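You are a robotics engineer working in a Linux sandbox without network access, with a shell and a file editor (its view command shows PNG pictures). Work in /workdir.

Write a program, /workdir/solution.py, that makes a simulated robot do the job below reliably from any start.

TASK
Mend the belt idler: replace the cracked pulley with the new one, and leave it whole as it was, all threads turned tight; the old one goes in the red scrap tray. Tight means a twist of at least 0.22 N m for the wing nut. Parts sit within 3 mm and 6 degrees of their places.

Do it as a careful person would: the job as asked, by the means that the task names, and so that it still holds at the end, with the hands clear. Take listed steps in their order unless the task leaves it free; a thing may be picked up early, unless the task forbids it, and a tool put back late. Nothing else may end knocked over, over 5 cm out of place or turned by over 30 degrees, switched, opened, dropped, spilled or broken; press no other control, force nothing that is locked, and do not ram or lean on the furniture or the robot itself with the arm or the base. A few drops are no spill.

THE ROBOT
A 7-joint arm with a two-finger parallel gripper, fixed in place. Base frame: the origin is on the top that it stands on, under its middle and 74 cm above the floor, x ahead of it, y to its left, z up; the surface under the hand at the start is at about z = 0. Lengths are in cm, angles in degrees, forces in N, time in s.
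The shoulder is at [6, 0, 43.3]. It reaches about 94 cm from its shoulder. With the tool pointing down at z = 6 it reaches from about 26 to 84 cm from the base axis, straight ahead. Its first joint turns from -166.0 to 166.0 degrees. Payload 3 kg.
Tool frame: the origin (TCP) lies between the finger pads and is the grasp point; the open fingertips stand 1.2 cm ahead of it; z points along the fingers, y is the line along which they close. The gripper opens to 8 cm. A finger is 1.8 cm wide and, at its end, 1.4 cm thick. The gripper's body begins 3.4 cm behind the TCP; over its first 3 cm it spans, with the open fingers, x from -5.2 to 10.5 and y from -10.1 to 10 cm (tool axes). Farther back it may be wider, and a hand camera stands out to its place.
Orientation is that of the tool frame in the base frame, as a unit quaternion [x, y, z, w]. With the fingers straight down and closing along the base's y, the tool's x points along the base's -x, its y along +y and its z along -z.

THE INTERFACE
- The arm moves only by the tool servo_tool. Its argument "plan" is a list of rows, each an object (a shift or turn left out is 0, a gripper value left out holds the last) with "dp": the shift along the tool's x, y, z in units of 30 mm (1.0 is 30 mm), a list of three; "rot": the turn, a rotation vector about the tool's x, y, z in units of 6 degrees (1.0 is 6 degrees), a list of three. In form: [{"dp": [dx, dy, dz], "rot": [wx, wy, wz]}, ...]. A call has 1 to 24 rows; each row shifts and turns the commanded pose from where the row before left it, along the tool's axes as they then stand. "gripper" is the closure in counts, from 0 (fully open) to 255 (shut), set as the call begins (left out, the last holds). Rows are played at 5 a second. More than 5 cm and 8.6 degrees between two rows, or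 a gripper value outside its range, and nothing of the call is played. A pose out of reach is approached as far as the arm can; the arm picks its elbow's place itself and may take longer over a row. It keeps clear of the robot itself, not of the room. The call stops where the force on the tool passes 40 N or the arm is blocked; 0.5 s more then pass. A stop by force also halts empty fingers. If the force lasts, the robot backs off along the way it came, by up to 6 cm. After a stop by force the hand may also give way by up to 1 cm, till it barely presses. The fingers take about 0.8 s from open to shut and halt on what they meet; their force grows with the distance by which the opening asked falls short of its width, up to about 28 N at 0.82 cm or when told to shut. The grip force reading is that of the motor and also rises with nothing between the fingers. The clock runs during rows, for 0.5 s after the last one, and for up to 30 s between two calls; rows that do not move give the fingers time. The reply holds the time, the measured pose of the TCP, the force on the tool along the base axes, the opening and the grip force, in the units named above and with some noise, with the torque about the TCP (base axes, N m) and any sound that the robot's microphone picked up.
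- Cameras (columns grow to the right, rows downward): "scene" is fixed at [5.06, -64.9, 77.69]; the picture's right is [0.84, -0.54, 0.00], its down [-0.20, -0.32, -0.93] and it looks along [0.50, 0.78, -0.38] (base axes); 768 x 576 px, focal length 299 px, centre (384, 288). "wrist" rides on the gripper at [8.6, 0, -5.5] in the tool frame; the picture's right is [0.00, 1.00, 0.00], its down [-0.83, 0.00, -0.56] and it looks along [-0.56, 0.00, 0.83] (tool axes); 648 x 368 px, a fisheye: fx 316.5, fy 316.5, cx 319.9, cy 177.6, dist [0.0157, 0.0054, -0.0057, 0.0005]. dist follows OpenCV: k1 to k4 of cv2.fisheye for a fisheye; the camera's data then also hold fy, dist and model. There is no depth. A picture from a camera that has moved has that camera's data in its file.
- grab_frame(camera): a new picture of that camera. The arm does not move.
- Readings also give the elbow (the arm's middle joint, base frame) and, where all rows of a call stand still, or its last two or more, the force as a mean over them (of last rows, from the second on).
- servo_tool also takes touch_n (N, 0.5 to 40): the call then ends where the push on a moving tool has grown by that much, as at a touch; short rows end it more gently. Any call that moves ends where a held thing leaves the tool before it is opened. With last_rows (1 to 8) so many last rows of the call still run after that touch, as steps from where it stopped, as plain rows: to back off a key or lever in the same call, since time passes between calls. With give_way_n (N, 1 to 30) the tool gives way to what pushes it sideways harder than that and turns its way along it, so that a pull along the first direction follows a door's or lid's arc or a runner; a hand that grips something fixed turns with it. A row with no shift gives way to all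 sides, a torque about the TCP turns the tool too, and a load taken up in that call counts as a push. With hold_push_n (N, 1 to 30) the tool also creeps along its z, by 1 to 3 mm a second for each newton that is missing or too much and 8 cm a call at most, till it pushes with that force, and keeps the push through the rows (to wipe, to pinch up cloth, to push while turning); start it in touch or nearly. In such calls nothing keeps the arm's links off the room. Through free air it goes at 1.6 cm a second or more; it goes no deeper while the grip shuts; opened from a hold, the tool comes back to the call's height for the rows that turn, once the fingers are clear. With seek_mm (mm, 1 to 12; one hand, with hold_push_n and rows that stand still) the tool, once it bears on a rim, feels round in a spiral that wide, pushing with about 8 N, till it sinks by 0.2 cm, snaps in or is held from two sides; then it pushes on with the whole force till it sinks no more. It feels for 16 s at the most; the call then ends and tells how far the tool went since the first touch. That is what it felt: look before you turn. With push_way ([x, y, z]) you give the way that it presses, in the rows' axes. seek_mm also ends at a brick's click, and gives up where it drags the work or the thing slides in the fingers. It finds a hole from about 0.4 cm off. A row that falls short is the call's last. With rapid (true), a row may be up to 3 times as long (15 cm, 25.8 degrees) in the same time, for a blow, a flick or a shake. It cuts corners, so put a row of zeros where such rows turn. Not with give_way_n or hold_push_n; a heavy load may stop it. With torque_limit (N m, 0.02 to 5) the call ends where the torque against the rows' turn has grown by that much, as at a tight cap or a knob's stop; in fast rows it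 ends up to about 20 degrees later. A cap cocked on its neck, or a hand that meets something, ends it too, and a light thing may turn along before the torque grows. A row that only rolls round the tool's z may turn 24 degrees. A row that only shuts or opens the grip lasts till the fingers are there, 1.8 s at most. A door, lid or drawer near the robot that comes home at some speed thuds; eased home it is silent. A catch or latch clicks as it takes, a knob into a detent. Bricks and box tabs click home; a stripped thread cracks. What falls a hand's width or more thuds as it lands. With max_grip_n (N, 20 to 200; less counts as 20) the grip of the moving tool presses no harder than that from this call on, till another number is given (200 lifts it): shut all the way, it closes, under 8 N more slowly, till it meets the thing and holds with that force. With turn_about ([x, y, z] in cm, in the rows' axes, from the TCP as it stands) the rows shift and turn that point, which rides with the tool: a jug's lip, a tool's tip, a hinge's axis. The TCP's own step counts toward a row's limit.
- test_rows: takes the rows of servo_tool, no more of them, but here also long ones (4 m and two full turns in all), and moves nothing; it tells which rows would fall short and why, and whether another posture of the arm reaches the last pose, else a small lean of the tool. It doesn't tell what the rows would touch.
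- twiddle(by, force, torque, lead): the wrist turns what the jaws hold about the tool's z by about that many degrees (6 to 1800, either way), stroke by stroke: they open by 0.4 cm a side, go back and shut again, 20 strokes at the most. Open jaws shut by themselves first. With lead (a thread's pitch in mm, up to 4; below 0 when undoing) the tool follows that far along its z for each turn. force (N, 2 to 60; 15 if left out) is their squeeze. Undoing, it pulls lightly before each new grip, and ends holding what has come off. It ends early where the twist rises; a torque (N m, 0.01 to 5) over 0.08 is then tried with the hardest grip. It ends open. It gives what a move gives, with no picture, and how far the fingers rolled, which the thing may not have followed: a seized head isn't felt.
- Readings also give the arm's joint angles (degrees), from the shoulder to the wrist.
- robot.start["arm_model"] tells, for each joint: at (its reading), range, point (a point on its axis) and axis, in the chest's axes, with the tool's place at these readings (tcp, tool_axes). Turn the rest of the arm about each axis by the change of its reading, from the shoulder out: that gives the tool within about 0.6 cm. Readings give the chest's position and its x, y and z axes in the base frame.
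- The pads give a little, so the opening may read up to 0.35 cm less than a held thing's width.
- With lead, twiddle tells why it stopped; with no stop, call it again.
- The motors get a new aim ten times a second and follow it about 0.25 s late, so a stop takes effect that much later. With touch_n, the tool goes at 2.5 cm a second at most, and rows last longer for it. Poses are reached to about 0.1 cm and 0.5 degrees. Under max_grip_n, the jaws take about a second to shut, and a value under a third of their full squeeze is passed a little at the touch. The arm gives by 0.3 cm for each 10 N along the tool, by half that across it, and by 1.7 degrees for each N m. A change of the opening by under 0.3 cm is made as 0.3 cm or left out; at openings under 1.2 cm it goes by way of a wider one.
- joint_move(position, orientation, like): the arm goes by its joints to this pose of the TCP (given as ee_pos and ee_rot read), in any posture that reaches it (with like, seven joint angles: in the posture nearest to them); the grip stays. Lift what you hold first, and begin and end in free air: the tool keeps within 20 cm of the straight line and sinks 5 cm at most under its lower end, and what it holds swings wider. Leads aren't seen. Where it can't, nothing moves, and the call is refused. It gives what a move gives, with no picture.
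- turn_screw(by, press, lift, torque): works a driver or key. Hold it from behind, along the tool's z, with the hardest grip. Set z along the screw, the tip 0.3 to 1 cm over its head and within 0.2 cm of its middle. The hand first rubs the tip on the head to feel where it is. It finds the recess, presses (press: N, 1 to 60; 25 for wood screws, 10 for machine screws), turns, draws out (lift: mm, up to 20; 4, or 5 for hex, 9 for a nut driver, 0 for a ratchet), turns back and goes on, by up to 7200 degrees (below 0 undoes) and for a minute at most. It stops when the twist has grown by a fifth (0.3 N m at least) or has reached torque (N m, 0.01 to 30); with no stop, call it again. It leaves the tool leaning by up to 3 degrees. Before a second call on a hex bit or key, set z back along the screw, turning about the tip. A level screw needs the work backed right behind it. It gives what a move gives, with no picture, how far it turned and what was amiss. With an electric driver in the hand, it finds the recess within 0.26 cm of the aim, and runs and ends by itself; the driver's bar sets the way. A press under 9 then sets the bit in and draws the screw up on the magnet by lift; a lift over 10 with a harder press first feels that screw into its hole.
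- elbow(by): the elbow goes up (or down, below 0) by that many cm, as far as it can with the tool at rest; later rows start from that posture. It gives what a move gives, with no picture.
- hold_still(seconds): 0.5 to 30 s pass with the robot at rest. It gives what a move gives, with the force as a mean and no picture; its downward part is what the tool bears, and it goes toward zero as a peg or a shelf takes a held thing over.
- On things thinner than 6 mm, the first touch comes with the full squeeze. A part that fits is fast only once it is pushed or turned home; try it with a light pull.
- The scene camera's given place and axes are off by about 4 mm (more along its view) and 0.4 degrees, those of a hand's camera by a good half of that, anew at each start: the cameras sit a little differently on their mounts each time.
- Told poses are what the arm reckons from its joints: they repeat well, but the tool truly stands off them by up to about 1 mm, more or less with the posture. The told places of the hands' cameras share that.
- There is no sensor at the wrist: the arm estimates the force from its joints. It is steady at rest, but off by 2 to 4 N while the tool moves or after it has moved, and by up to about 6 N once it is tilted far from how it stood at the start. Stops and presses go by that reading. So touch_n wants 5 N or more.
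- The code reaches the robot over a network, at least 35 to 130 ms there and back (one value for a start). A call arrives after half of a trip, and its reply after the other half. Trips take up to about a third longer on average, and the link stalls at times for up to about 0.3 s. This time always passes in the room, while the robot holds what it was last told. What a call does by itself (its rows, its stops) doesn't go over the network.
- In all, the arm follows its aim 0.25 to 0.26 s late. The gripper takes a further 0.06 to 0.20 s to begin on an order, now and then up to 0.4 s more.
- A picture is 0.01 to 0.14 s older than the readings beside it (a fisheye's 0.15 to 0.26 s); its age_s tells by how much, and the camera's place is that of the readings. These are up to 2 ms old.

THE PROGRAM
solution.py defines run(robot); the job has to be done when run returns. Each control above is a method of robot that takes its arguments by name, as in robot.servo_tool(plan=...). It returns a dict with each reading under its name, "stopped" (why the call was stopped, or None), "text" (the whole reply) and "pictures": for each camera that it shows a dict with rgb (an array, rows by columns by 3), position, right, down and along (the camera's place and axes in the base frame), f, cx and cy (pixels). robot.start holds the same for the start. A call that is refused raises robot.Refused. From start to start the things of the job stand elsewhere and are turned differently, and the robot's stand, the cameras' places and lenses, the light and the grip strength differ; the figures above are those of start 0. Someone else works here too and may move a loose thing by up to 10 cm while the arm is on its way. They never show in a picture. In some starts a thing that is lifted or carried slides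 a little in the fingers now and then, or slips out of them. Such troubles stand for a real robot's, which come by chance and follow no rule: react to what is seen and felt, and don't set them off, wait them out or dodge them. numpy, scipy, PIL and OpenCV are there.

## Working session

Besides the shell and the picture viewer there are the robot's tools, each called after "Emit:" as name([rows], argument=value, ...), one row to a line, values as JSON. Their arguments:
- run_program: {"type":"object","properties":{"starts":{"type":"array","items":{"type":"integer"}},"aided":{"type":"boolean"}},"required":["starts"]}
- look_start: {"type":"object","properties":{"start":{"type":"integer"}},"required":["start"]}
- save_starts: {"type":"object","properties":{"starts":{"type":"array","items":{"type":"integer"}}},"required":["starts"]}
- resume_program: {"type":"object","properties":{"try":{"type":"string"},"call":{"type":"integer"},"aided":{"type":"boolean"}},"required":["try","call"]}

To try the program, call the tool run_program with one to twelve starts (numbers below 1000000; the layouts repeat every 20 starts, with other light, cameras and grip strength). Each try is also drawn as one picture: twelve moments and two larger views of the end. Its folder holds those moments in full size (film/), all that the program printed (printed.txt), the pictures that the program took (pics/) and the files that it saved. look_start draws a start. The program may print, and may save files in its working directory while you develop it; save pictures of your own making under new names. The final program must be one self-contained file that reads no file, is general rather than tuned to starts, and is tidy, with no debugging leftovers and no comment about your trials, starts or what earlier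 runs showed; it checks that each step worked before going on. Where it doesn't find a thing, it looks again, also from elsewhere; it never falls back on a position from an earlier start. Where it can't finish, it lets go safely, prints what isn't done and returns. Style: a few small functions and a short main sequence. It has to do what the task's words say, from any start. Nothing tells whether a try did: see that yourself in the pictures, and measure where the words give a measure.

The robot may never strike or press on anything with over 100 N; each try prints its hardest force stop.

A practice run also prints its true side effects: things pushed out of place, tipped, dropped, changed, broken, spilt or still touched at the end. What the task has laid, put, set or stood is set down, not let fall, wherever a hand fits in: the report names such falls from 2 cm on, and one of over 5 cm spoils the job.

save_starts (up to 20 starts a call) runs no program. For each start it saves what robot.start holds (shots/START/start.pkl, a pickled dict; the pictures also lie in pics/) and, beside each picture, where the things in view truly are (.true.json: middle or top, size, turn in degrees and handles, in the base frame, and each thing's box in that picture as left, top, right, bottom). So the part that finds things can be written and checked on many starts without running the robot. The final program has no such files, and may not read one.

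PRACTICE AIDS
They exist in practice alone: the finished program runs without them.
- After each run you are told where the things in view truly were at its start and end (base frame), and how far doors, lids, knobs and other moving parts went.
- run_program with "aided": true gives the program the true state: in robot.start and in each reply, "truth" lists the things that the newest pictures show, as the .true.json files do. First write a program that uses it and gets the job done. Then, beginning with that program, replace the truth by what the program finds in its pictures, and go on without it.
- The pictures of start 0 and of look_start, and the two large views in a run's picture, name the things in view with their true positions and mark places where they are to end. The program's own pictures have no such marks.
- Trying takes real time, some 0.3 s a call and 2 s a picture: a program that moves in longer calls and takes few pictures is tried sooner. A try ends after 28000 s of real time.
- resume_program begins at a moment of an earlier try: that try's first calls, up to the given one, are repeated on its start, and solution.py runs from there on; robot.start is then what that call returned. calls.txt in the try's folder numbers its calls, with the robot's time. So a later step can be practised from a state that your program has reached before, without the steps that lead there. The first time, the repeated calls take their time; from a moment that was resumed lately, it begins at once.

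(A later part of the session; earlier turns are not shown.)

```bash
cd /workdir && cat src/3_bench.py && cat src/4_arm.py
```

```text
# ---------------------------------------------------------------- the bench

def disc(radius):
    return (apart(square((0, 0), radius, CELL), (0, 0)) <= radius).astype(np.uint8)


def bare_table(view, grid, near):
    """Which cells show the plain grey top that reaches unbroken to the cells marked as near."""
    points = at(grid, 0)
    smooth = cv2.GaussianBlur(view.log, (0, 0), 1.0)
    slopes = np.dstack([cv2.Sobel(smooth, cv2.CV_32F, *order, scale=1 / 8) for order in ((1, 0), (0, 1))])
    busy = cv2.dilate(np.sqrt(2 * (slopes ** 2).mean(2)), np.ones((3, 3)))[..., None]
    plain = view.shows(points) & (sample(busy, view.project(points))[..., 0] < 0.03)
    patches, count = ndimage.label(ndimage.binary_opening(plain & (greyness(view.colour(points)) > 0.5), disc(1)))
    sizes = np.bincount(patches[near], minlength=count + 1) * (np.arange(count + 1) > 0)
    return (sizes > 0.25 * sizes.max())[patches]


def hand_points(gap, held=None):
    """Points on the underside of the hand and of what it holds, in the tool frame."""
    fingers = [(x, side * (gap / 2 + out), z) for x in (-0.9, 0.9) for side in (-1, 1)
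               for out, z in ((0, 1.2), (1.4, 1.2), (2.4, -0.8), (3.6, -2.2))]
    body = [(x, y, -3.4) for x in np.linspace(-5.2, 10.5, 12) for y in np.linspace(-10.1, 10.1, 15)
            if x < 3.5 or abs(y) < 4.5]
    load = [ring(radius, 12) + (0, 0, held.hold) for radius in (0.9, 2.7)] if held else []
    return np.vstack([fingers, body, *load])


class Bench:
    """What stands where on the table, and how low the hand may come over it."""

    def __init__(self, views, stud, heading):
        self.stud, self.heading = stud, heading
        self.places = {part: at(stud, part.seat) for part in (NUT, COLLAR, OLD)}
        self.tray, self.blocked = None, []
        self.grid = square(stud, 75, CELL)
        x, y = local(self.grid, stud, heading)
        bare = np.any([bare_table(view, self.grid, box(x, y, -24, 15, 14)) for view in views], axis=0)
        self.unseen = ~np.any([view.shows(at(self.grid, 0)) for view in views], axis=0)
        self.clutter = ~bare & ~box(x, y, -18.5, 9.5, 8)
        stand = box(self.grid[..., 0], self.grid[..., 1] - 4.5, -19, 15, 17.5)
        steel = box(x, y - 1, -14.5, -3, 4)
        self.fixtures = np.max([BOARD_TOP * box(x, y, -16, 7, 6), 4.5 * steel, 10 * stand,
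                                STUD_TIP * (np.hypot(x, y) < 0.8)], axis=0)

    def note(self, part, foot):
        self.places[part] = foot
        self.clutter &= apart(self.grid, foot) > part.radius + 1.8

    def note_tray(self, centre, heading):
        self.tray = (centre, heading)
        self.clutter &= ~box(*local(self.grid, *self.tray), -11.5, 11.5, 10)

    def in_tray(self, xy, inset=0):
        return box(*local(xy, *self.tray), inset - 7.2, 7.2 - inset, 5.7 - inset)

    def on_stud(self, foot):
        return apart(foot, self.stud) < 0.3

    def floor(self, xy):
        """The height on which a loose part stands at this place."""
        if box(*local(xy, self.stud, self.heading), -16, 7, 6):
            return BOARD_TOP
        return TRAY_FLOOR if self.tray and self.in_tray(xy) else 0

    def heights(self, without=None):
        """The map of heights. Unknown things are taken to rise from their edges like the leaflet."""
        clutter = ndimage.binary_opening(self.clutter, disc(1.5))
        rising = 2.75 * (CELL * ndimage.distance_transform_edt(clutter) - 1)
        layers = [self.fixtures, clutter * np.clip(rising * ~self.unseen, TRAY_RIM, 27)]
        if self.tray:
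            layers.append(TRAY_RIM * (self.in_tray(self.grid, -0.9) & ~self.in_tray(self.grid)))
        for part, foot in self.places.items():
            radius, height = WING.max(0) if part is NUT else (part.radius, part.height)
            layers.append((foot[2] + height) * (apart(self.grid, foot) < radius + 0.3) * (part is not without))
        return np.max(layers, axis=0).astype(np.float32)

    def read(self, chart, xy):
        cells = np.rint((xy[..., :2] - self.grid[0, 0]) / CELL).astype(int).clip(0, len(chart) - 1)
        return chart[cells[..., 1], cells[..., 0]]

    def lowest(self, poses, points, margin, without):
        """For each pose the least height of the TCP at which the points keep the margin from everything."""
        chart = cv2.dilate(self.heights(without), disc(margin))
        turned = np.array([facing(*pose[3:]).apply(points) for pose in poses])
        return (self.read(chart, turned[..., :2] + poses[:, None, :2]) - turned[..., 2]).max(1)

    def crowding(self, poses, gap, part):
        """For each pose a measure of how close the hand comes to anything but the part."""
        tried = sum(np.all(abs(poses - pose) < (2, 2, 9, 20, 9), axis=1) for pose in self.blocked)
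        return 100 * tried + sum(weight * (self.lowest(poses, hand_points(gap), margin, part) - poses[:, 2]).clip(0)
                                 for margin, weight in ((0.5, 20), (1, 6), (2, 2), (3, 0.5)))

    def open_ground(self):
        """A test for places where a loose part may lie within reach."""
        chart = (self.heights() < 12) & (abs(apart(self.grid, AXIS) - 50) < 36)
        return lambda xy: self.read(chart, xy)

    def parking_spots(self, part):
        """Roomy spots on the table, near the stud."""
        heights = self.heights(part)
        room, from_tall = (CELL * ndimage.distance_transform_edt(heights <= limit) for limit in (0, 11))
        reachable = abs(apart(self.grid, AXIS) - 52) < 18
        distance = np.maximum(apart(self.grid, self.stud), 13)
        cost = distance + 6 * np.maximum(6 - room, 0) + 2 * np.maximum(17 - from_tall, 0) + 100 * ~reachable
        return at(self.grid.reshape(-1, 2)[np.argsort(cost, axis=None)[:20:5]], 0)

    def tray_spots(self):
        """Spots in the tray that leave a pulley clear of its walls."""
        spots = square(self.tray[0], 4, 1).reshape(-1, 2)
        return at(spots[self.in_tray(spots, OLD.radius + 0.9)], TRAY_FLOOR)


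# ---------------------------------------------------------------- the arm

class Arm:
    """Moves the hand through poses and keeps book of where the robot has been told to hold it."""

    def __init__(self, robot):
        self.robot, self.reply = robot, robot.start
        self.mount = np.zeros(6)
        self.held = None
        self.take_bearings()

    @property
    def position(self):
        return np.array(self.reply["ee_pos"], float)

    def take_bearings(self):
        self.told, self.told_turn = self.position, Rot.from_quat(self.reply["ee_rot"])
        x, y, _ = self.told_turn.as_matrix().T
        yaw = nearest(np.degrees(np.arctan2(-y[0], y[1])), azimuth(self.told) + 45)
        self.pose = np.array([*self.told, yaw, 5 * round(np.degrees(np.arcsin(x[2])) / 5)])

    def rows(self, poses):
        """The rows that lead through the poses, rounded as the robot plays them, and where they end."""
        position, turn, rows = self.told, self.told_turn, []
        for pose in poses:
            shift = turn.inv().apply(pose[:3] - position).round(2)
            twist = (turn.inv() * facing(*pose[3:])).as_rotvec(degrees=True).round(1)
            position, turn = position + turn.apply(shift), turn * Rot.from_rotvec(twist, degrees=True)
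            rows.append({"dp": (shift / 3).tolist(), "rot": (twist / 6).tolist()})
        return rows, position, turn

    def call(self, control, **arguments):
        try:
            self.reply = control(**arguments)
        except self.robot.Refused as refusal:
            self.take_bearings()
            raise Trouble(f"the robot refused a move ({refusal})") from None
        return self.reply["stopped"]

    def play(self, rows, **options):
        """Plays rows; returns why they stopped, where the options ask for a stop."""
        stopped = self.call(self.robot.servo_tool, plan=rows, **options)
        astray = np.linalg.norm(self.position - self.told) > 0.8
        if stopped or astray or "seek_mm" in options:
            self.take_bearings()
        if self.held and (self.reply["opening"] < 0.3 or "left the tool" in (stopped or "")):
            part, self.held = self.held, None
            raise Slip(part)
        if (stopped or astray) and not {"touch_n", "torque_limit", "seek_mm"} & set(options):
            raise Trouble(f"the hand did not get there ({stopped or 'out of reach'})")
        return stopped

    def follow(self, poses, **options):
        for first in range(0, len(poses), 24):
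            rows, self.told, self.told_turn = self.rows(poses[first:first + 24])
            self.pose = poses[first + len(rows) - 1].copy()
            stopped = self.play(rows, **options)
            if stopped:
                return stopped
        return None

    def move(self, xy=None, z=None, yaw=None, tilt=None, step=3, **options):
        x, y = (None, None) if xy is None else xy[:2]
        goal = [now if new is None else new for now, new in zip(self.pose, (x, y, z, yaw, tilt))]
        return self.follow(line(self.pose, goal, step)[1:], **options)

    def centre(self, xy, z):
        """Brings the hand exactly over a point, in spite of the friction in its joints."""
        self.move(xy, z, step=1)
        for _ in range(4):
            if apart(self.position, xy) < 0.035:
                break
            self.move(self.pose[:2] + 0.6 * (xy[:2] - self.position[:2]))

    def lower(self, z, step=0.15):
        """Feels its way down; tells whether it touched something."""
        return self.move(z=z, step=step, touch_n=7) is not None

    def roll(self, yaw, rise=0, turn=20, **options):
        """Turns the upright hand about its own axis."""
        count = max(int(np.ceil(abs(yaw - self.pose[3]) / turn)), 1)
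        steps = np.linspace((0, 0), (-rise, self.pose[3] - yaw), count + 1)
        sinks, twists = np.diff(steps[:, 0].round(2)), np.diff(steps[:, 1].round(1))
        self.told = self.told + self.told_turn.apply([0, 0, sinks.sum()])
        self.told_turn = self.told_turn * Rot.from_rotvec([0, 0, twists.sum()], degrees=True)
        self.pose[2:4] = self.pose[2] + rise, yaw
        return self.play([{"dp": [0, 0, sink / 3], "rot": [0, 0, twist / 6]}
                          for sink, twist in zip(sinks.tolist(), twists.tolist())], **options)

    def wait(self, **options):
        return self.play([{"dp": [0, 0, 0]}] * 3, **options)

    def open(self, gap=8.0):
        self.held = None
        if abs(self.reply["opening"] - gap) > 0.2:
            self.wait(gripper=round(255 * (1 - gap / 8)))

    def grip(self, part):
        self.wait(gripper=255)
        if abs(self.reply["opening"] - 2 * part.radius) > 0.45:
            self.open(part.gap)
            raise Trouble(f"the jaws did not shut on the {part.name}")
        self.held = part

    def can_reach(self, *poses):
        path = [line(start, end, 20, 60)[1:] for start, end in zip((self.pose, *poses), poses)]
        return "would fall short" not in self.robot.test_rows(plan=self.rows(np.vstack(path))[0])

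    def straighten(self, limit):
        """Raises an elbow that has swung out to the side by more than the limit."""
        for _ in range(4):
            if abs(self.reply["joint angles"][2]) < limit:
                break
            self.call(self.robot.elbow, by=20)
            self.take_bearings()

    def fly(self, pose):
        """Takes the empty hand to a pose high above the table, and ends with the elbow up."""
        if self.pose[2] < FLIGHT - 1:
            self.straighten(20)
            self.move(z=max(self.pose[2], HOVER))
            self.move(within(self.pose, FOLDED, 80), FLIGHT)
        bearing, start = azimuth(pose), self.robot.start["joint angles"]
        stopped = self.call(self.robot.joint_move, position=pose[:3].tolist(),
                            orientation=facing(*pose[3:]).as_quat().tolist(),
                            like=[bearing, start[1], 0, start[3], 0, start[5], bearing - pose[3]])
        self.take_bearings()
        if stopped:
            raise Trouble(f"the hand did not get there ({stopped})")

    def look(self):
        self.reply = self.robot.hold_still(seconds=0.5)
        if not self.held:
            self.told = self.told + 0.25 * (self.position - self.told)
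        return View(self.robot.grab_frame(camera="wrist")["pictures"]["wrist"], self.mount)
```

```bash
cd /workdir && cat src/5_job.py && cat inject.py && cat ed.py && cat rep.sh && cat crop.py
```

```text
# ---------------------------------------------------------------- finding things

SURE = 0.5  # likeness from which a part counts as seen


def look_down(arm, xy, turn=90, height=52):
    """A picture from high above a point, or as near to that as is safe, with the hand turned from outward."""
    yaw = azimuth(xy) + turn
    camera = at(within(xy, FOLDED + 4 - 10 * unit(turn)[0], 56), height)
    arm.fly(np.r_[camera - facing(yaw, 25).apply(CAMERA), yaw, 25])
    return arm.look()


def look_about(arm, xy, height=52):
    """Pictures from above of a place, and then of the table to both sides of it."""
    for swing in (0, -25, 25, -50, 50):
        for turn in (90, 150, 40):
            yield look_down(arm, AXIS + 48 * unit(azimuth(xy) + swing) if swing else xy, turn, height)


def find_board(arm):
    """The rough place of the stud and the heading of the board."""
    for view in look_about(arm, within(arm.position, 48, 48)):
        score, stud, _ = match_shape(view, view.position, BOARD_TOP, brownness, board_shape, range(0, 360, 5))
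        if score > 0.4:
            view = look_down(arm, stud, 20)
            score, stud, heading = match_shape(view, stud, BOARD_TOP, brownness, board_shape, range(0, 360, 5))
            if score > 0.52:
                return stud, heading
    raise Trouble("the idler is not to be seen")


def measure_stud(arm, stud):
    """Sights the nut from all round; that gives the stud's exact place and the camera's true mount."""
    sightings, bearing, top = [], azimuth(stud), NUT.seat + NUT.height
    fit = np.r_[stud, arm.mount]

    def misfit(x):
        errors = [(view.remount(x[2:]).project(at(x[:2], top)) - pixel) / 0.5 for view, pixel in sightings]
        return np.concatenate([*errors, x[2:] / 0.25])

    arm.fly(np.r_[within(stud, FOLDED, 70), FLIGHT, bearing + 180, 0])
    for z, turn in ((17, 180), (13, 180), (13, 90), (13, 0), (13, -90), (9, None)):
        if turn is None and len(sightings) < 3:
            break
        across = None if turn is not None else wing_heading(sightings[-1][0], at(fit[:2], NUT.seat)) + 90
        arm.move(yaw=bearing + turn if across is None else nearest(across, bearing - 15, 180))
        arm.move(fit[:2], z)
        view = arm.look()
        score, foot = search(view, NUT, fit[:2], 2 if not sightings else 1, NUT.seat)
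        if score > 0.45:
            sightings.append((view, view.project(at(foot, top))))
            fit = least_squares(misfit, fit, loss="soft_l1", f_scale=2).x
            arm.mount = fit[2:]
    if len(sightings) < 4 or np.median(abs(misfit(fit)[:-6])) > 3:
        raise Trouble("the wing nut is not to be seen on the stud")
    return fit[:2]


def survey(arm):
    """Maps the bench round the idler."""
    arm.open()
    stud, heading = find_board(arm)
    side = np.clip(nearest(heading - 90 - azimuth(stud), 45), -35, 125)
    views = [look_down(arm, stud, side + turn) for turn in (-67.5, -22.5, 22.5, 67.5)]
    stud = measure_stud(arm, stud)
    bench = Bench([view.remount(arm.mount) for view in views], stud, heading)
    score, centre, turn = max((spot_tray(view) for view in views), key=lambda found: found[0])
    if score > 0.6:
        bench.note_tray(centre, turn)
    score, foot = max((search(view, NEW, stud, 55, 0, bench.open_ground()) for view in views),
                      key=lambda found: found[0])
    if score > 0.6:
        bench.note(NEW, foot)
    return bench


def spot_tray(view):
    return match_shape(view, view.position, 3, redness, tray_shape, range(0, 180, 5))


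def find_tray(arm, bench):
    for view in look_about(arm, bench.tray[0] if bench.tray else bench.stud, 42):
        score, centre, heading = spot_tray(view)
        if 0.4 < score < 0.7:
            score, centre, heading = spot_tray(look_down(arm, centre, 90, 42))
        if score > 0.65:
            return bench.note_tray(centre, heading)
    raise Trouble("the scrap tray is not to be seen")


def spot_on_stud(view, bench, part):
    """Where the part's foot is, if the picture shows it on the stud."""
    heights = np.arange(part.seat - 0.2, STUD_TIP, 0.04)
    feet = np.concatenate([at(square(bench.stud, 0.1, 0.05).reshape(-1, 2), z) for z in heights])
    scores = likeness(view, part, feet + (0, 0, part.height), hollow=part is NUT)
    return at(bench.stud, max(feet[scores.argmax(), 2], part.seat)) if scores.max() > 0.42 else None


def spot_loose(view, bench, part, centre, half):
    """Where the part's foot is, if the picture shows it standing near the centre."""
    found = [search(view, part, centre, half, floor, bench.open_ground()) for floor in (0, BOARD_TOP)]
    score, foot = max(found, key=lambda match: match[0])
    if score > SURE and foot[2] != bench.floor(foot):
        score, foot = search(view, part, foot, 2.5, bench.floor(foot))
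    return foot if score > SURE else None


def guesses(arm, bench, part):
    """Places worth a close look for a part, the likeliest first."""
    last = bench.places.pop(part, None)
    if last is not None:
        yield last
        if 0.3 < apart(last, bench.stud) < 6:
            yield bench.stud
    for view in look_about(arm, bench.stud if last is None else last, 42):
        score, foot = search(view, part, view.position, 45, 0, bench.open_ground())
        if score > SURE:
            yield foot


def find(arm, bench, part):
    """Finds a part and leaves the hand above it; returns where its foot is and the picture."""
    for guess in guesses(arm, bench, part):
        if bench.on_stud(guess):
            travel(arm, bench, stud_pose(bench), HOVER + 0.5)
        else:
            travel(arm, bench, best_pose(arm, bench, part, [guess], part.gap, look=True), HOVER)
        arm.open()
        view = arm.look()
        foot = spot_on_stud(view, bench, part) if bench.on_stud(guess) else None
        foot = spot_loose(view, bench, part, guess, 14) if foot is None else foot
        if foot is not None:
            bench.note(part, foot)
            return foot, view
    raise Trouble(f"the {part.name} is not to be seen")


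# ---------------------------------------------------------------- moving parts

def stud_pose(bench, tilt=0):
    """The pose at the stud in which the jaws close across the board."""
    return np.array([*bench.stud, HOVER, nearest(bench.heading, azimuth(bench.stud) + 45, 180), tilt])


def best_pose(arm, bench, part, feet, gap, yaws=range(0, 360, 15), tilts=(0, 15, -15), look=False):
    """The pose in reach that leaves the hand most room while it has the part at one of these places."""
    poses = np.array([(*foot[:2], foot[2] + part.hold, nearest(yaw, azimuth(foot) + 45), tilt)
                      for foot in feet for yaw in yaws for tilt in tilts], float)
    turned = poses[:, 3] - azimuth(poses)
    lean = -poses[:, 4] * np.cos(np.radians(turned))
    poses = poses[(abs(turned - 45) < 155) & (apart(poses, AXIS) < 77 + 0.26 * lean + 20 * look)]
    if look:
        poses[:, :2] = within(poses, 26, 76)
    if len(poses):
        costs = (bench.crowding(poses, gap, part) + 0.2 * abs(poses[:, 4] - tilts[0])
                 + abs(poses[:, 3] - arm.pose[3]) / 180 + 0.1 * apart(poses, np.mean(feet, axis=0)))
        for pose in poses[np.argsort(costs)[:60]]:
            above = np.r_[pose[:2], HOVER, pose[3:]]
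            if arm.can_reach(above, above if look else pose):
                return pose
    raise Trouble(f"the place of the {part.name} is out of reach")


def travel(arm, bench, goal, height=0):
    """Takes the hand over the goal, as low as is safe but no lower than the height."""
    if arm.pose[2] > FLIGHT - 5 and not arm.held:
        arm.fly(np.r_[within(goal, FOLDED, 70), FLIGHT, goal[3:]])
    path = line(arm.pose, np.r_[goal[:2], arm.pose[2], goal[3:]], 2)
    needed = bench.lowest(path, hand_points(8, arm.held), 1.5, arm.held)
    needed = np.maximum(np.maximum(needed, TRAY_RIM + (arm.held or NUT).hold) + 1.2, height)
    ramps = 1.5 * apart(path[:, None], path)
    path[:, 2] = np.maximum((needed - ramps).max(1), arm.pose[2] - ramps[0])
    if path[0, 2] > arm.pose[2] + 0.1:
        arm.move(z=path[0, 2], step=1 if arm.held else 2.5)
    arm.follow(path[1:])
    if arm.pose[2] > needed[-1] + 0.1:
        arm.move(z=needed[-1])
    arm.straighten(40)
    arm.move(yaw=goal[3])


def take(arm, bench, part, foot, view):
    (take_off if bench.on_stud(foot) else pick_up)(arm, bench, part, foot, view)


def take_off(arm, bench, part, foot, view):
    """Lifts a part off the stud."""
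    if part is NUT:
        unscrew(arm, bench, foot, wing_heading(view, foot))
    else:
        reach_for(arm, bench, part, foot)
    arm.move(z=STUD_TIP + 0.6 + part.hold, step=0.3)


def pick_up(arm, bench, part, foot, view):
    """Grips a loose part; the nut is taken by its hub, with the wings aslant between the jaws."""
    yaws = range(0, 360, 15)
    if part is NUT:
        yaws = wing_heading(view, foot) + np.array([-20, 160, 20, 200])
    travel(arm, bench, best_pose(arm, bench, part, [foot], part.gap, yaws), foot[2] + part.height + 4.7)
    score, seen = search(arm.look(), part, foot, 1.5, foot[2])
    if score < 0.45:
        raise Trouble(f"the {part.name} has moved")
    reach_for(arm, bench, part, seen)


def reach_for(arm, bench, part, foot):
    arm.open(part.gap)
    arm.centre(foot, foot[2] + max(part.height, 2.3) + 1.8)
    for _ in range(2):
        if not arm.lower(foot[2] + part.hold, 0.25):
            arm.centre(foot, foot[2] + part.hold)
            return arm.grip(part)
    bench.blocked.append(arm.pose)
    raise Trouble(f"something is in the way of the {part.name}")


def over_tray(arm):
    """Whether the camera sees the tray's floor under the hand."""
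    points = at(arm.position, TRAY_FLOOR) + ring(3)
    return redness(arm.look().colour(points[local(points, arm.position, arm.pose[3])[0] < 0])).mean() > 0.6


def set_down(arm, bench, spots, tilts=(0,)):
    """Stands the part that the hand holds on the best of these spots."""
    part, gap = arm.held, 2 * arm.held.radius + 1.3
    pose = best_pose(arm, bench, part, spots, gap, tilts=arm.pose[4] + np.array(tilts))
    travel(arm, bench, pose)
    if spots[0][2] == TRAY_FLOOR and not over_tray(arm):
        raise Trouble("the scrap tray has moved")
    for _ in range(3):
        arm.lower(pose[2] - 0.6, 0.2)
        if arm.position[2] < pose[2] + 1.1:
            arm.open(gap)
            return bench.note(part, at(pose, spots[0][2]))
    bench.clutter |= apart(bench.grid, pose) < 3
    raise Trouble(f"something is in the way of the {part.name}")


def put_on_stud(arm, bench):
    """Slides the part that the hand holds down the stud, as far as it goes without turning."""
    part = arm.held
    travel(arm, bench, stud_pose(bench, arm.pose[4]))
    arm.centre(bench.stud, STUD_TIP + 1.2 + part.hold)
    rest = THREAD_START if part is NUT else part.seat
    down = arm.told_turn.inv().apply([0, 0, -1]).round(3).tolist()
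    for _ in range(3):
        arm.lower(rest + part.hold - 0.7)
        seated = part is not NUT and arm.position[2] < rest + part.hold + 0.25
        if not seated and "it sank" not in (arm.wait(hold_push_n=10, seek_mm=5, push_way=down) or ""):
            break
        if arm.position[2] < rest + part.hold + 0.9:
            arm.open(part.gap)
            return bench.note(part, at(bench.stud, rest))
    raise Trouble(f"the {part.name} does not go on the stud")


# ---------------------------------------------------------------- the thread

def grip_nut(arm, bench, foot, yaw, towards):
    """Takes the nut on the stud by its hub, at the yaw or half a turn from it."""
    arm.move(yaw=nearest(yaw, towards, 180))
    reach_for(arm, bench, NUT, foot)


def regrip(arm, bench, yaw, foot_z):
    """Lets go of the nut on the stud and takes it again after half a turn of the hand."""
    arm.open(NUT.gap)
    arm.roll(yaw)
    arm.move(bench.stud, foot_z + NUT.hold)
    arm.grip(NUT)


def unscrew(arm, bench, foot, wings):
    """Turns the nut in half turns until a light pull lifts it."""
    end, height = azimuth(bench.stud) + 135, foot[2]
    grip_nut(arm, bench, foot, wings + 25, end - 150)
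    for stroke in range(24):
        rise = PITCH * (end - arm.pose[3]) / 360
        arm.roll(end, rise, 20 if stroke else 10)
        height += rise
        if height > THREAD_START + 0.75 * PITCH:
            if not arm.move(z=THREAD_START + NUT.hold + 0.8, step=0.1, touch_n=7):
                return
            arm.move(z=THREAD_START + NUT.hold)
        regrip(arm, bench, end - 180, min(height, THREAD_START))
    raise Trouble("the wing nut does not come off")


def screw_on(arm, bench, foot, wings):
    """Turns the nut on the stud in half turns until it is tight."""
    end, height = azimuth(bench.stud) - 45, min(foot[2], THREAD_START)
    grip_nut(arm, bench, at(foot, height), wings - 25, end + 150)
    try:
        for _ in range(24):
            near_seat = height < NUT.seat + 1.5 * PITCH
            height = max(height - PITCH * (arm.pose[3] - end) / 360, NUT.seat)
            while arm.pose[3] > end + 1:
                sink = PITCH * (arm.pose[3] - end) / 360 * (height > NUT.seat)
                stopped = arm.roll(end, -sink, 10 if near_seat else 20, torque_limit=0.45)
                if (stopped or near_seat) and draw_tight(arm):
                    return
            regrip(arm, bench, end + 180, height)
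        raise Trouble("the wing nut does not come tight")
    finally:
        arm.open(NUT.gap)


def draw_tight(arm):
    """Turns the nut on in small steps as long as it resists; tells whether it is tight."""
    twists = []
    while len(twists) < 12 and min(twists[-2:], default=1) > 0.15:
        arm.roll(arm.pose[3] - 2.5)
        twists.append(arm.reply["torque"][2])
        if len(twists) > 1 and min(twists[-2:]) > TWIST:
            return True
    return False


# ---------------------------------------------------------------- the job

def take_aside(arm, bench, part):
    foot, view = find(arm, bench, part)
    if apart(foot, bench.stud) > 9:
        return True
    take(arm, bench, part, foot, view)
    set_down(arm, bench, bench.parking_spots(part))
    return False


def scrap(arm, bench, part):
    find_tray(arm, bench)
    foot, view = find(arm, bench, part)
    if bench.in_tray(foot):
        return True
    take(arm, bench, part, foot, view)
    set_down(arm, bench, bench.tray_spots(), tilts=(0, 15, -15))
    return False


def fit(arm, bench, part):
    foot, view = find(arm, bench, part)
    if bench.on_stud(foot) and foot[2] < part.seat + 0.4:
        return True
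    take(arm, bench, part, foot, view)
    put_on_stud(arm, bench)
    return False


def fasten(arm, bench, part):
    foot, view = find(arm, bench, part)
    if not bench.on_stud(foot):
        take(arm, bench, part, foot, view)
        put_on_stud(arm, bench)
        foot, view = find(arm, bench, part)
    if bench.on_stud(foot):
        screw_on(arm, bench, foot, wing_heading(view, foot))
        foot, _ = find(arm, bench, part)
    return bench.on_stud(foot) and foot[2] < part.seat + 0.4


STEPS = [("take off the wing nut", take_aside, NUT),
         ("take off the collar", take_aside, COLLAR),
         ("put the cracked pulley in the scrap tray", scrap, OLD),
         ("fit the new pulley", fit, NEW),
         ("fit the collar", fit, COLLAR),
         ("fit and tighten the wing nut", fasten, NUT),
         ("check that the cracked pulley is still in the tray", scrap, OLD)]


def free_hand(arm, bench):
    if arm.held:
        set_down(arm, bench, bench.parking_spots(arm.held))


def carry_out(step, arm, bench, part):
    """Repeats a step until its own look shows that it is done."""
    trouble = Trouble(f"the {part.name} does not stay where it is put")
    for _ in range(9):
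        try:
            free_hand(arm, bench)
            if step(arm, bench, part):
                return
        except Slip as slip:
            trouble = slip
            bench.note(slip.part, at(arm.position, bench.floor(arm.position)))
        except Trouble as other:
            trouble = other
    raise trouble


def withdraw(arm, bench):
    """Sets down what the hand holds, where it stands if need be, and lifts the hand clear."""
    with suppress(Trouble):
        free_hand(arm, bench)
    with suppress(Trouble):
        if arm.held:
            arm.lower(0)
        arm.open()
        arm.move(z=max(arm.pose[2], 20))


def run(robot):
    arm, bench, steps = Arm(robot), None, list(STEPS)
    try:
        bench = survey(arm)
        while steps:
            _, step, part = steps[0]
            carry_out(step, arm, bench, part)
            steps.pop(0)
    except Trouble as trouble:
        print(f"Stopped: {trouble}. Not done: {'; '.join(name for name, *_ in steps)}.")
    withdraw(arm, bench)

# ---- development only: let go of parts in mid-carry
_follow=Arm.follow; _rng=[None]; _drops=[0]; _P={NUT:.6,COLLAR:.6,OLD:.3,NEW:.4}; _MAX=3
def _f(s,poses,**o):
    if _rng[0] is None: _rng[0]=np.random.default_rng(int(abs(s.robot.start['pictures']['wrist']['rgb'].astype(int).sum())))
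    r=_rng[0]
    if s.held and not o and len(poses)>3 and apart(poses[0],poses[-1])>5 and _drops[0]<_MAX and r.random()<_P[s.held]:
        _drops[0]+=1; k=int(r.integers(1,len(poses)-1)); part=s.held; s.held=None
        _follow(s,poses[:k]); p=s.position; _follow(s,poses[k:k+2],gripper=0)
        _log('!! DROP',part.name,p); raise Slip(part)
    return _follow(s,poses,**o)
Arm.follow=_f
def sub(p,*pairs):
    s=open(p).read()
    for a,b in pairs:
        assert s.count(a)==1,(p,a,s.count(a))
        s=s.replace(a,b)
    open(p,'w').write(s)
def between(p,a,b,new):
    s=open(p).read(); i=s.index(a); j=s.index(b,i) if b else len(s)
    open(p,'w').write(s[:i]+new+s[j:])
#!/bin/bash
# troubles per run
for d in runs/$1*; do echo "== $d $(tail -1 $d/log.txt) $(cat $d/printed.txt)"; grep -n '!!\|heard\|left the\|out of reach' $d/log.txt | grep -v elbow | cut -c1-170 | head -${2:-8}; done
import sys,pickle,numpy as np,cv2
from PIL import Image
exec(open('src/1_head.py').read()+open('src/2_vision.py').read())
def load(run,n):
    d=pickle.load(open(f'runs/{run}/v{n}.pkl','rb')); return View(d['pic'],d['mount'])
def crop(v,p,h=70,s=3):
    u,w=v.project(np.array(p,float)).astype(int)
    im=cv2.copyMakeBorder(v.picture['rgb'],h,h,h,h,0)[w:w+2*h,u:u+2*h]
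    return cv2.resize(im,None,fx=s,fy=s,interpolation=cv2.INTER_CUBIC)
def sheet(ims,cols=4,out='pics/a.png'):
    while len(ims)%cols: ims.append(ims[0]*0)
    Image.fromarray(np.vstack([np.hstack(ims[i:i+cols]) for i in range(0,len(ims),cols)])).save(out)
```

```bash
cd /workdir && cat dev.py && ls runs | tail -30 && ls runs/023_start47* | head -50 && cat t13.py && cat mkb.py
```

```text
# ---- development only
import time as _time, traceback as _tb, pickle as _pk
_depth=[0]; _R=[None]; _n=[0]; _calls=[0]
def _log(*a):
    with open('log.txt','a') as f: print(' '*_depth[0]+' '.join(str(x) for x in a),file=f)
def _s(x):
    if isinstance(x,Part): return x.name
    if isinstance(x,np.ndarray): return str(x.round(2).tolist()) if x.size<8 else 'arr'
    if isinstance(x,(float,np.floating)): return '%.2f'%x
    if isinstance(x,(tuple,list)): return '('+','.join(filter(None,(_s(y) for y in x[:6])))+')'
    if isinstance(x,(int,str,bool,np.bool_,type(None))): return str(x)
    if isinstance(x,View): return 'v%d'%x.picture['n']
    return ''
def _wrap(name,enter=True,owner=None):
    f=getattr(owner,name) if owner else globals()[name]
    def g(*a,**k):
        head=name+_s(a)
        if enter: _log('>',head,'#%d'%_calls[0]); _depth[0]+=1
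        try: r=f(*a,**k)
        except Exception as e:
            _log('!!',name,type(e).__name__,e); raise
        finally:
            if enter: _depth[0]-=1
        if not enter or r is not None: _log('=',head if not enter else name,'->',_s(r))
        return r
    if owner: setattr(owner,name,g)
    else: globals()[name]=g
for _x in 'survey measure_stud find_tray find take_off pick_up set_down put_on_stud unscrew screw_on draw_tight'.split(): _wrap(_x)
for _x in 'search match_shape spot_on_stud wing_heading best_pose'.split(): _wrap(_x,False)
class _Proxy:
    def __init__(s,r): s.r=r; s.start=r.start; s.Refused=r.Refused
    def __getattr__(s,name):
        def f(**k):
            _calls[0]+=1; r=getattr(s.r,name)(**k)
            if name=='grab_frame':
                _n[0]+=1
                for p in r['pictures'].values(): p['n']=_n[0]; _pk.dump(dict(pic=p,truth=r.get('truth'),mount=_A[0].mount),open('v%d.pkl'%_n[0],'wb'))
            elif name!='test_rows' and (r['stopped'] or 'heard' in r['text'] or 'out of reach' in r['text'] or k.get('gripper')==255 or name in('elbow','joint_move') or (name=='servo_tool' and len(k['plan'])==1 and abs(k['plan'][0].get('rot',[0,0,0])[2]-2.5/6)<.01)):
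                _log('.',name[:5],{a:b for a,b in k.items() if a not in('plan','push_way','orientation','like','position')},'t',r['time_s'],r['ee_pos'],'F',r['contact_force'],'T',r['torque'][2],'op',r['opening'],'j3',r['joint angles'][2],(r['joint angles'] if name=='joint_move' else ''),[l[:60] for l in r['text'].split('\n') if l.startswith(('heard','stopped','out of','the tool went'))])
            return r
        return f
_A=[None]; _init=Arm.__init__
def _i(s,r): _A[0]=s; _init(s,r)
Arm.__init__=_i
_run=run
def run(robot):
    _run(_Proxy(robot)); _log('END',_A[0].reply['time_s'],_A[0].mount.round(2))
021_start31
021_start32
021_start33
021_start34
021_start35
021_start36
021_start37
021_start38
021_start39
021_start40
021_start41
021_start48
022_start44
022_start49
022_start55
022_start56
022_start59
022_start60
022_start62
022_start80
023_start43
023_start45
023_start46
023_start47
023_start50
023_start51
023_start52
023_start53
023_start69
023_start79
calls.txt
film
film.png
log.txt
pics
printed.txt
solution.py
v1.pkl
v10.pkl
v100.pkl
v101.pkl
v102.pkl
v103.pkl
v104.pkl
v105.pkl
v106.pkl
v107.pkl
v108.pkl
v109.pkl
v11.pkl
v110.pkl
v111.pkl
v112.pkl
v113.pkl
v114.pkl
v115.pkl
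v116.pkl
v117.pkl
v118.pkl
v119.pkl
v12.pkl
v120.pkl
v121.pkl
v122.pkl
v123.pkl
v124.pkl
v125.pkl
v126.pkl
v127.pkl
v128.pkl
v129.pkl
v13.pkl
v130.pkl
v131.pkl
v132.pkl
v133.pkl
v134.pkl
v135.pkl
v136.pkl
v137.pkl
exec(open('mkb.py').read())
ims=[]
for r,n,p in [('43',36,(31,58,.8)),('46',16,(38.7,35.4,.9)),('51',14,(44.5,27.2,.9)),('52',15,(54.8,7.1,.9)),('69',14,(24.2,42.2,.9)),('79',14,(12.1,43.9,.8)),('79',23,(24.3,34.3,2.2)),('53',19,(55.9,31,2.4)),('47',118,(53.4,4.1,.6)),('53',14,(60.5,27.3,3))]:
    ims.append(crop(load('023_start'+r,n),p,48,3))
a=np.vstack([np.hstack(ims[:5]),np.hstack(ims[5:])])
ms=[]
for r in ('51','46','47'):
    b,_=bench_of('023_start'+r); ms.append(show(b,60,4))
Image.fromarray(np.vstack([a,np.hstack(ms)])).save('pics/a.png')
exec(open('crop.py').read()); exec(open('src/3_bench.py').read())
import re
def bench_of(run):
    t=open(f'runs/{run}/log.txt').read()
    stud=np.array(eval(re.search(r'= measure_stud -> (.*)',t).group(1)))
    m=re.findall(r'match_shape\(v(\d+),.*,1.50\) -> \(.*,(\d+)\)',t)[-1]; n=int(m[0]); heading=int(m[1])
    mount=pickle.load(open(f'runs/{run}/v{n+11}.pkl','rb'))['mount']
    views=[load(run,n+k).remount(mount) for k in range(1,5)]
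    b=Bench(views,stud,heading)
    s,c,h=max((match_shape(v,v.position,3,redness,tray_shape,range(0,180,5)) for v in views),key=lambda f:f[0]); b.note_tray(c,h)
    s,f=max((search(v,NEW,stud,55,0,b.open_ground()) for v in views),key=lambda f:f[0]); b.note(NEW,f)
    return b,views
def show(b,half=40,s=6):
    h=b.heights(); n=len(h)//2; k=int(half/CELL)
    im=cv2.applyColorMap((np.sqrt(h/27)*255).astype(np.uint8),cv2.COLORMAP_TURBO)[n-k:n+k,n-k:n+k,::-1][::-1]
    return cv2.resize(im,None,fx=s/2,fy=s/2,interpolation=0)
def ortho(v,b,half=40,s=6):
    g=square(b.stud,half,2*CELL/s)[:-1,:-1]
    return sample(v.picture['rgb'].astype(np.float32),v.project(at(g,0))).astype(np.uint8)[::-1]
```

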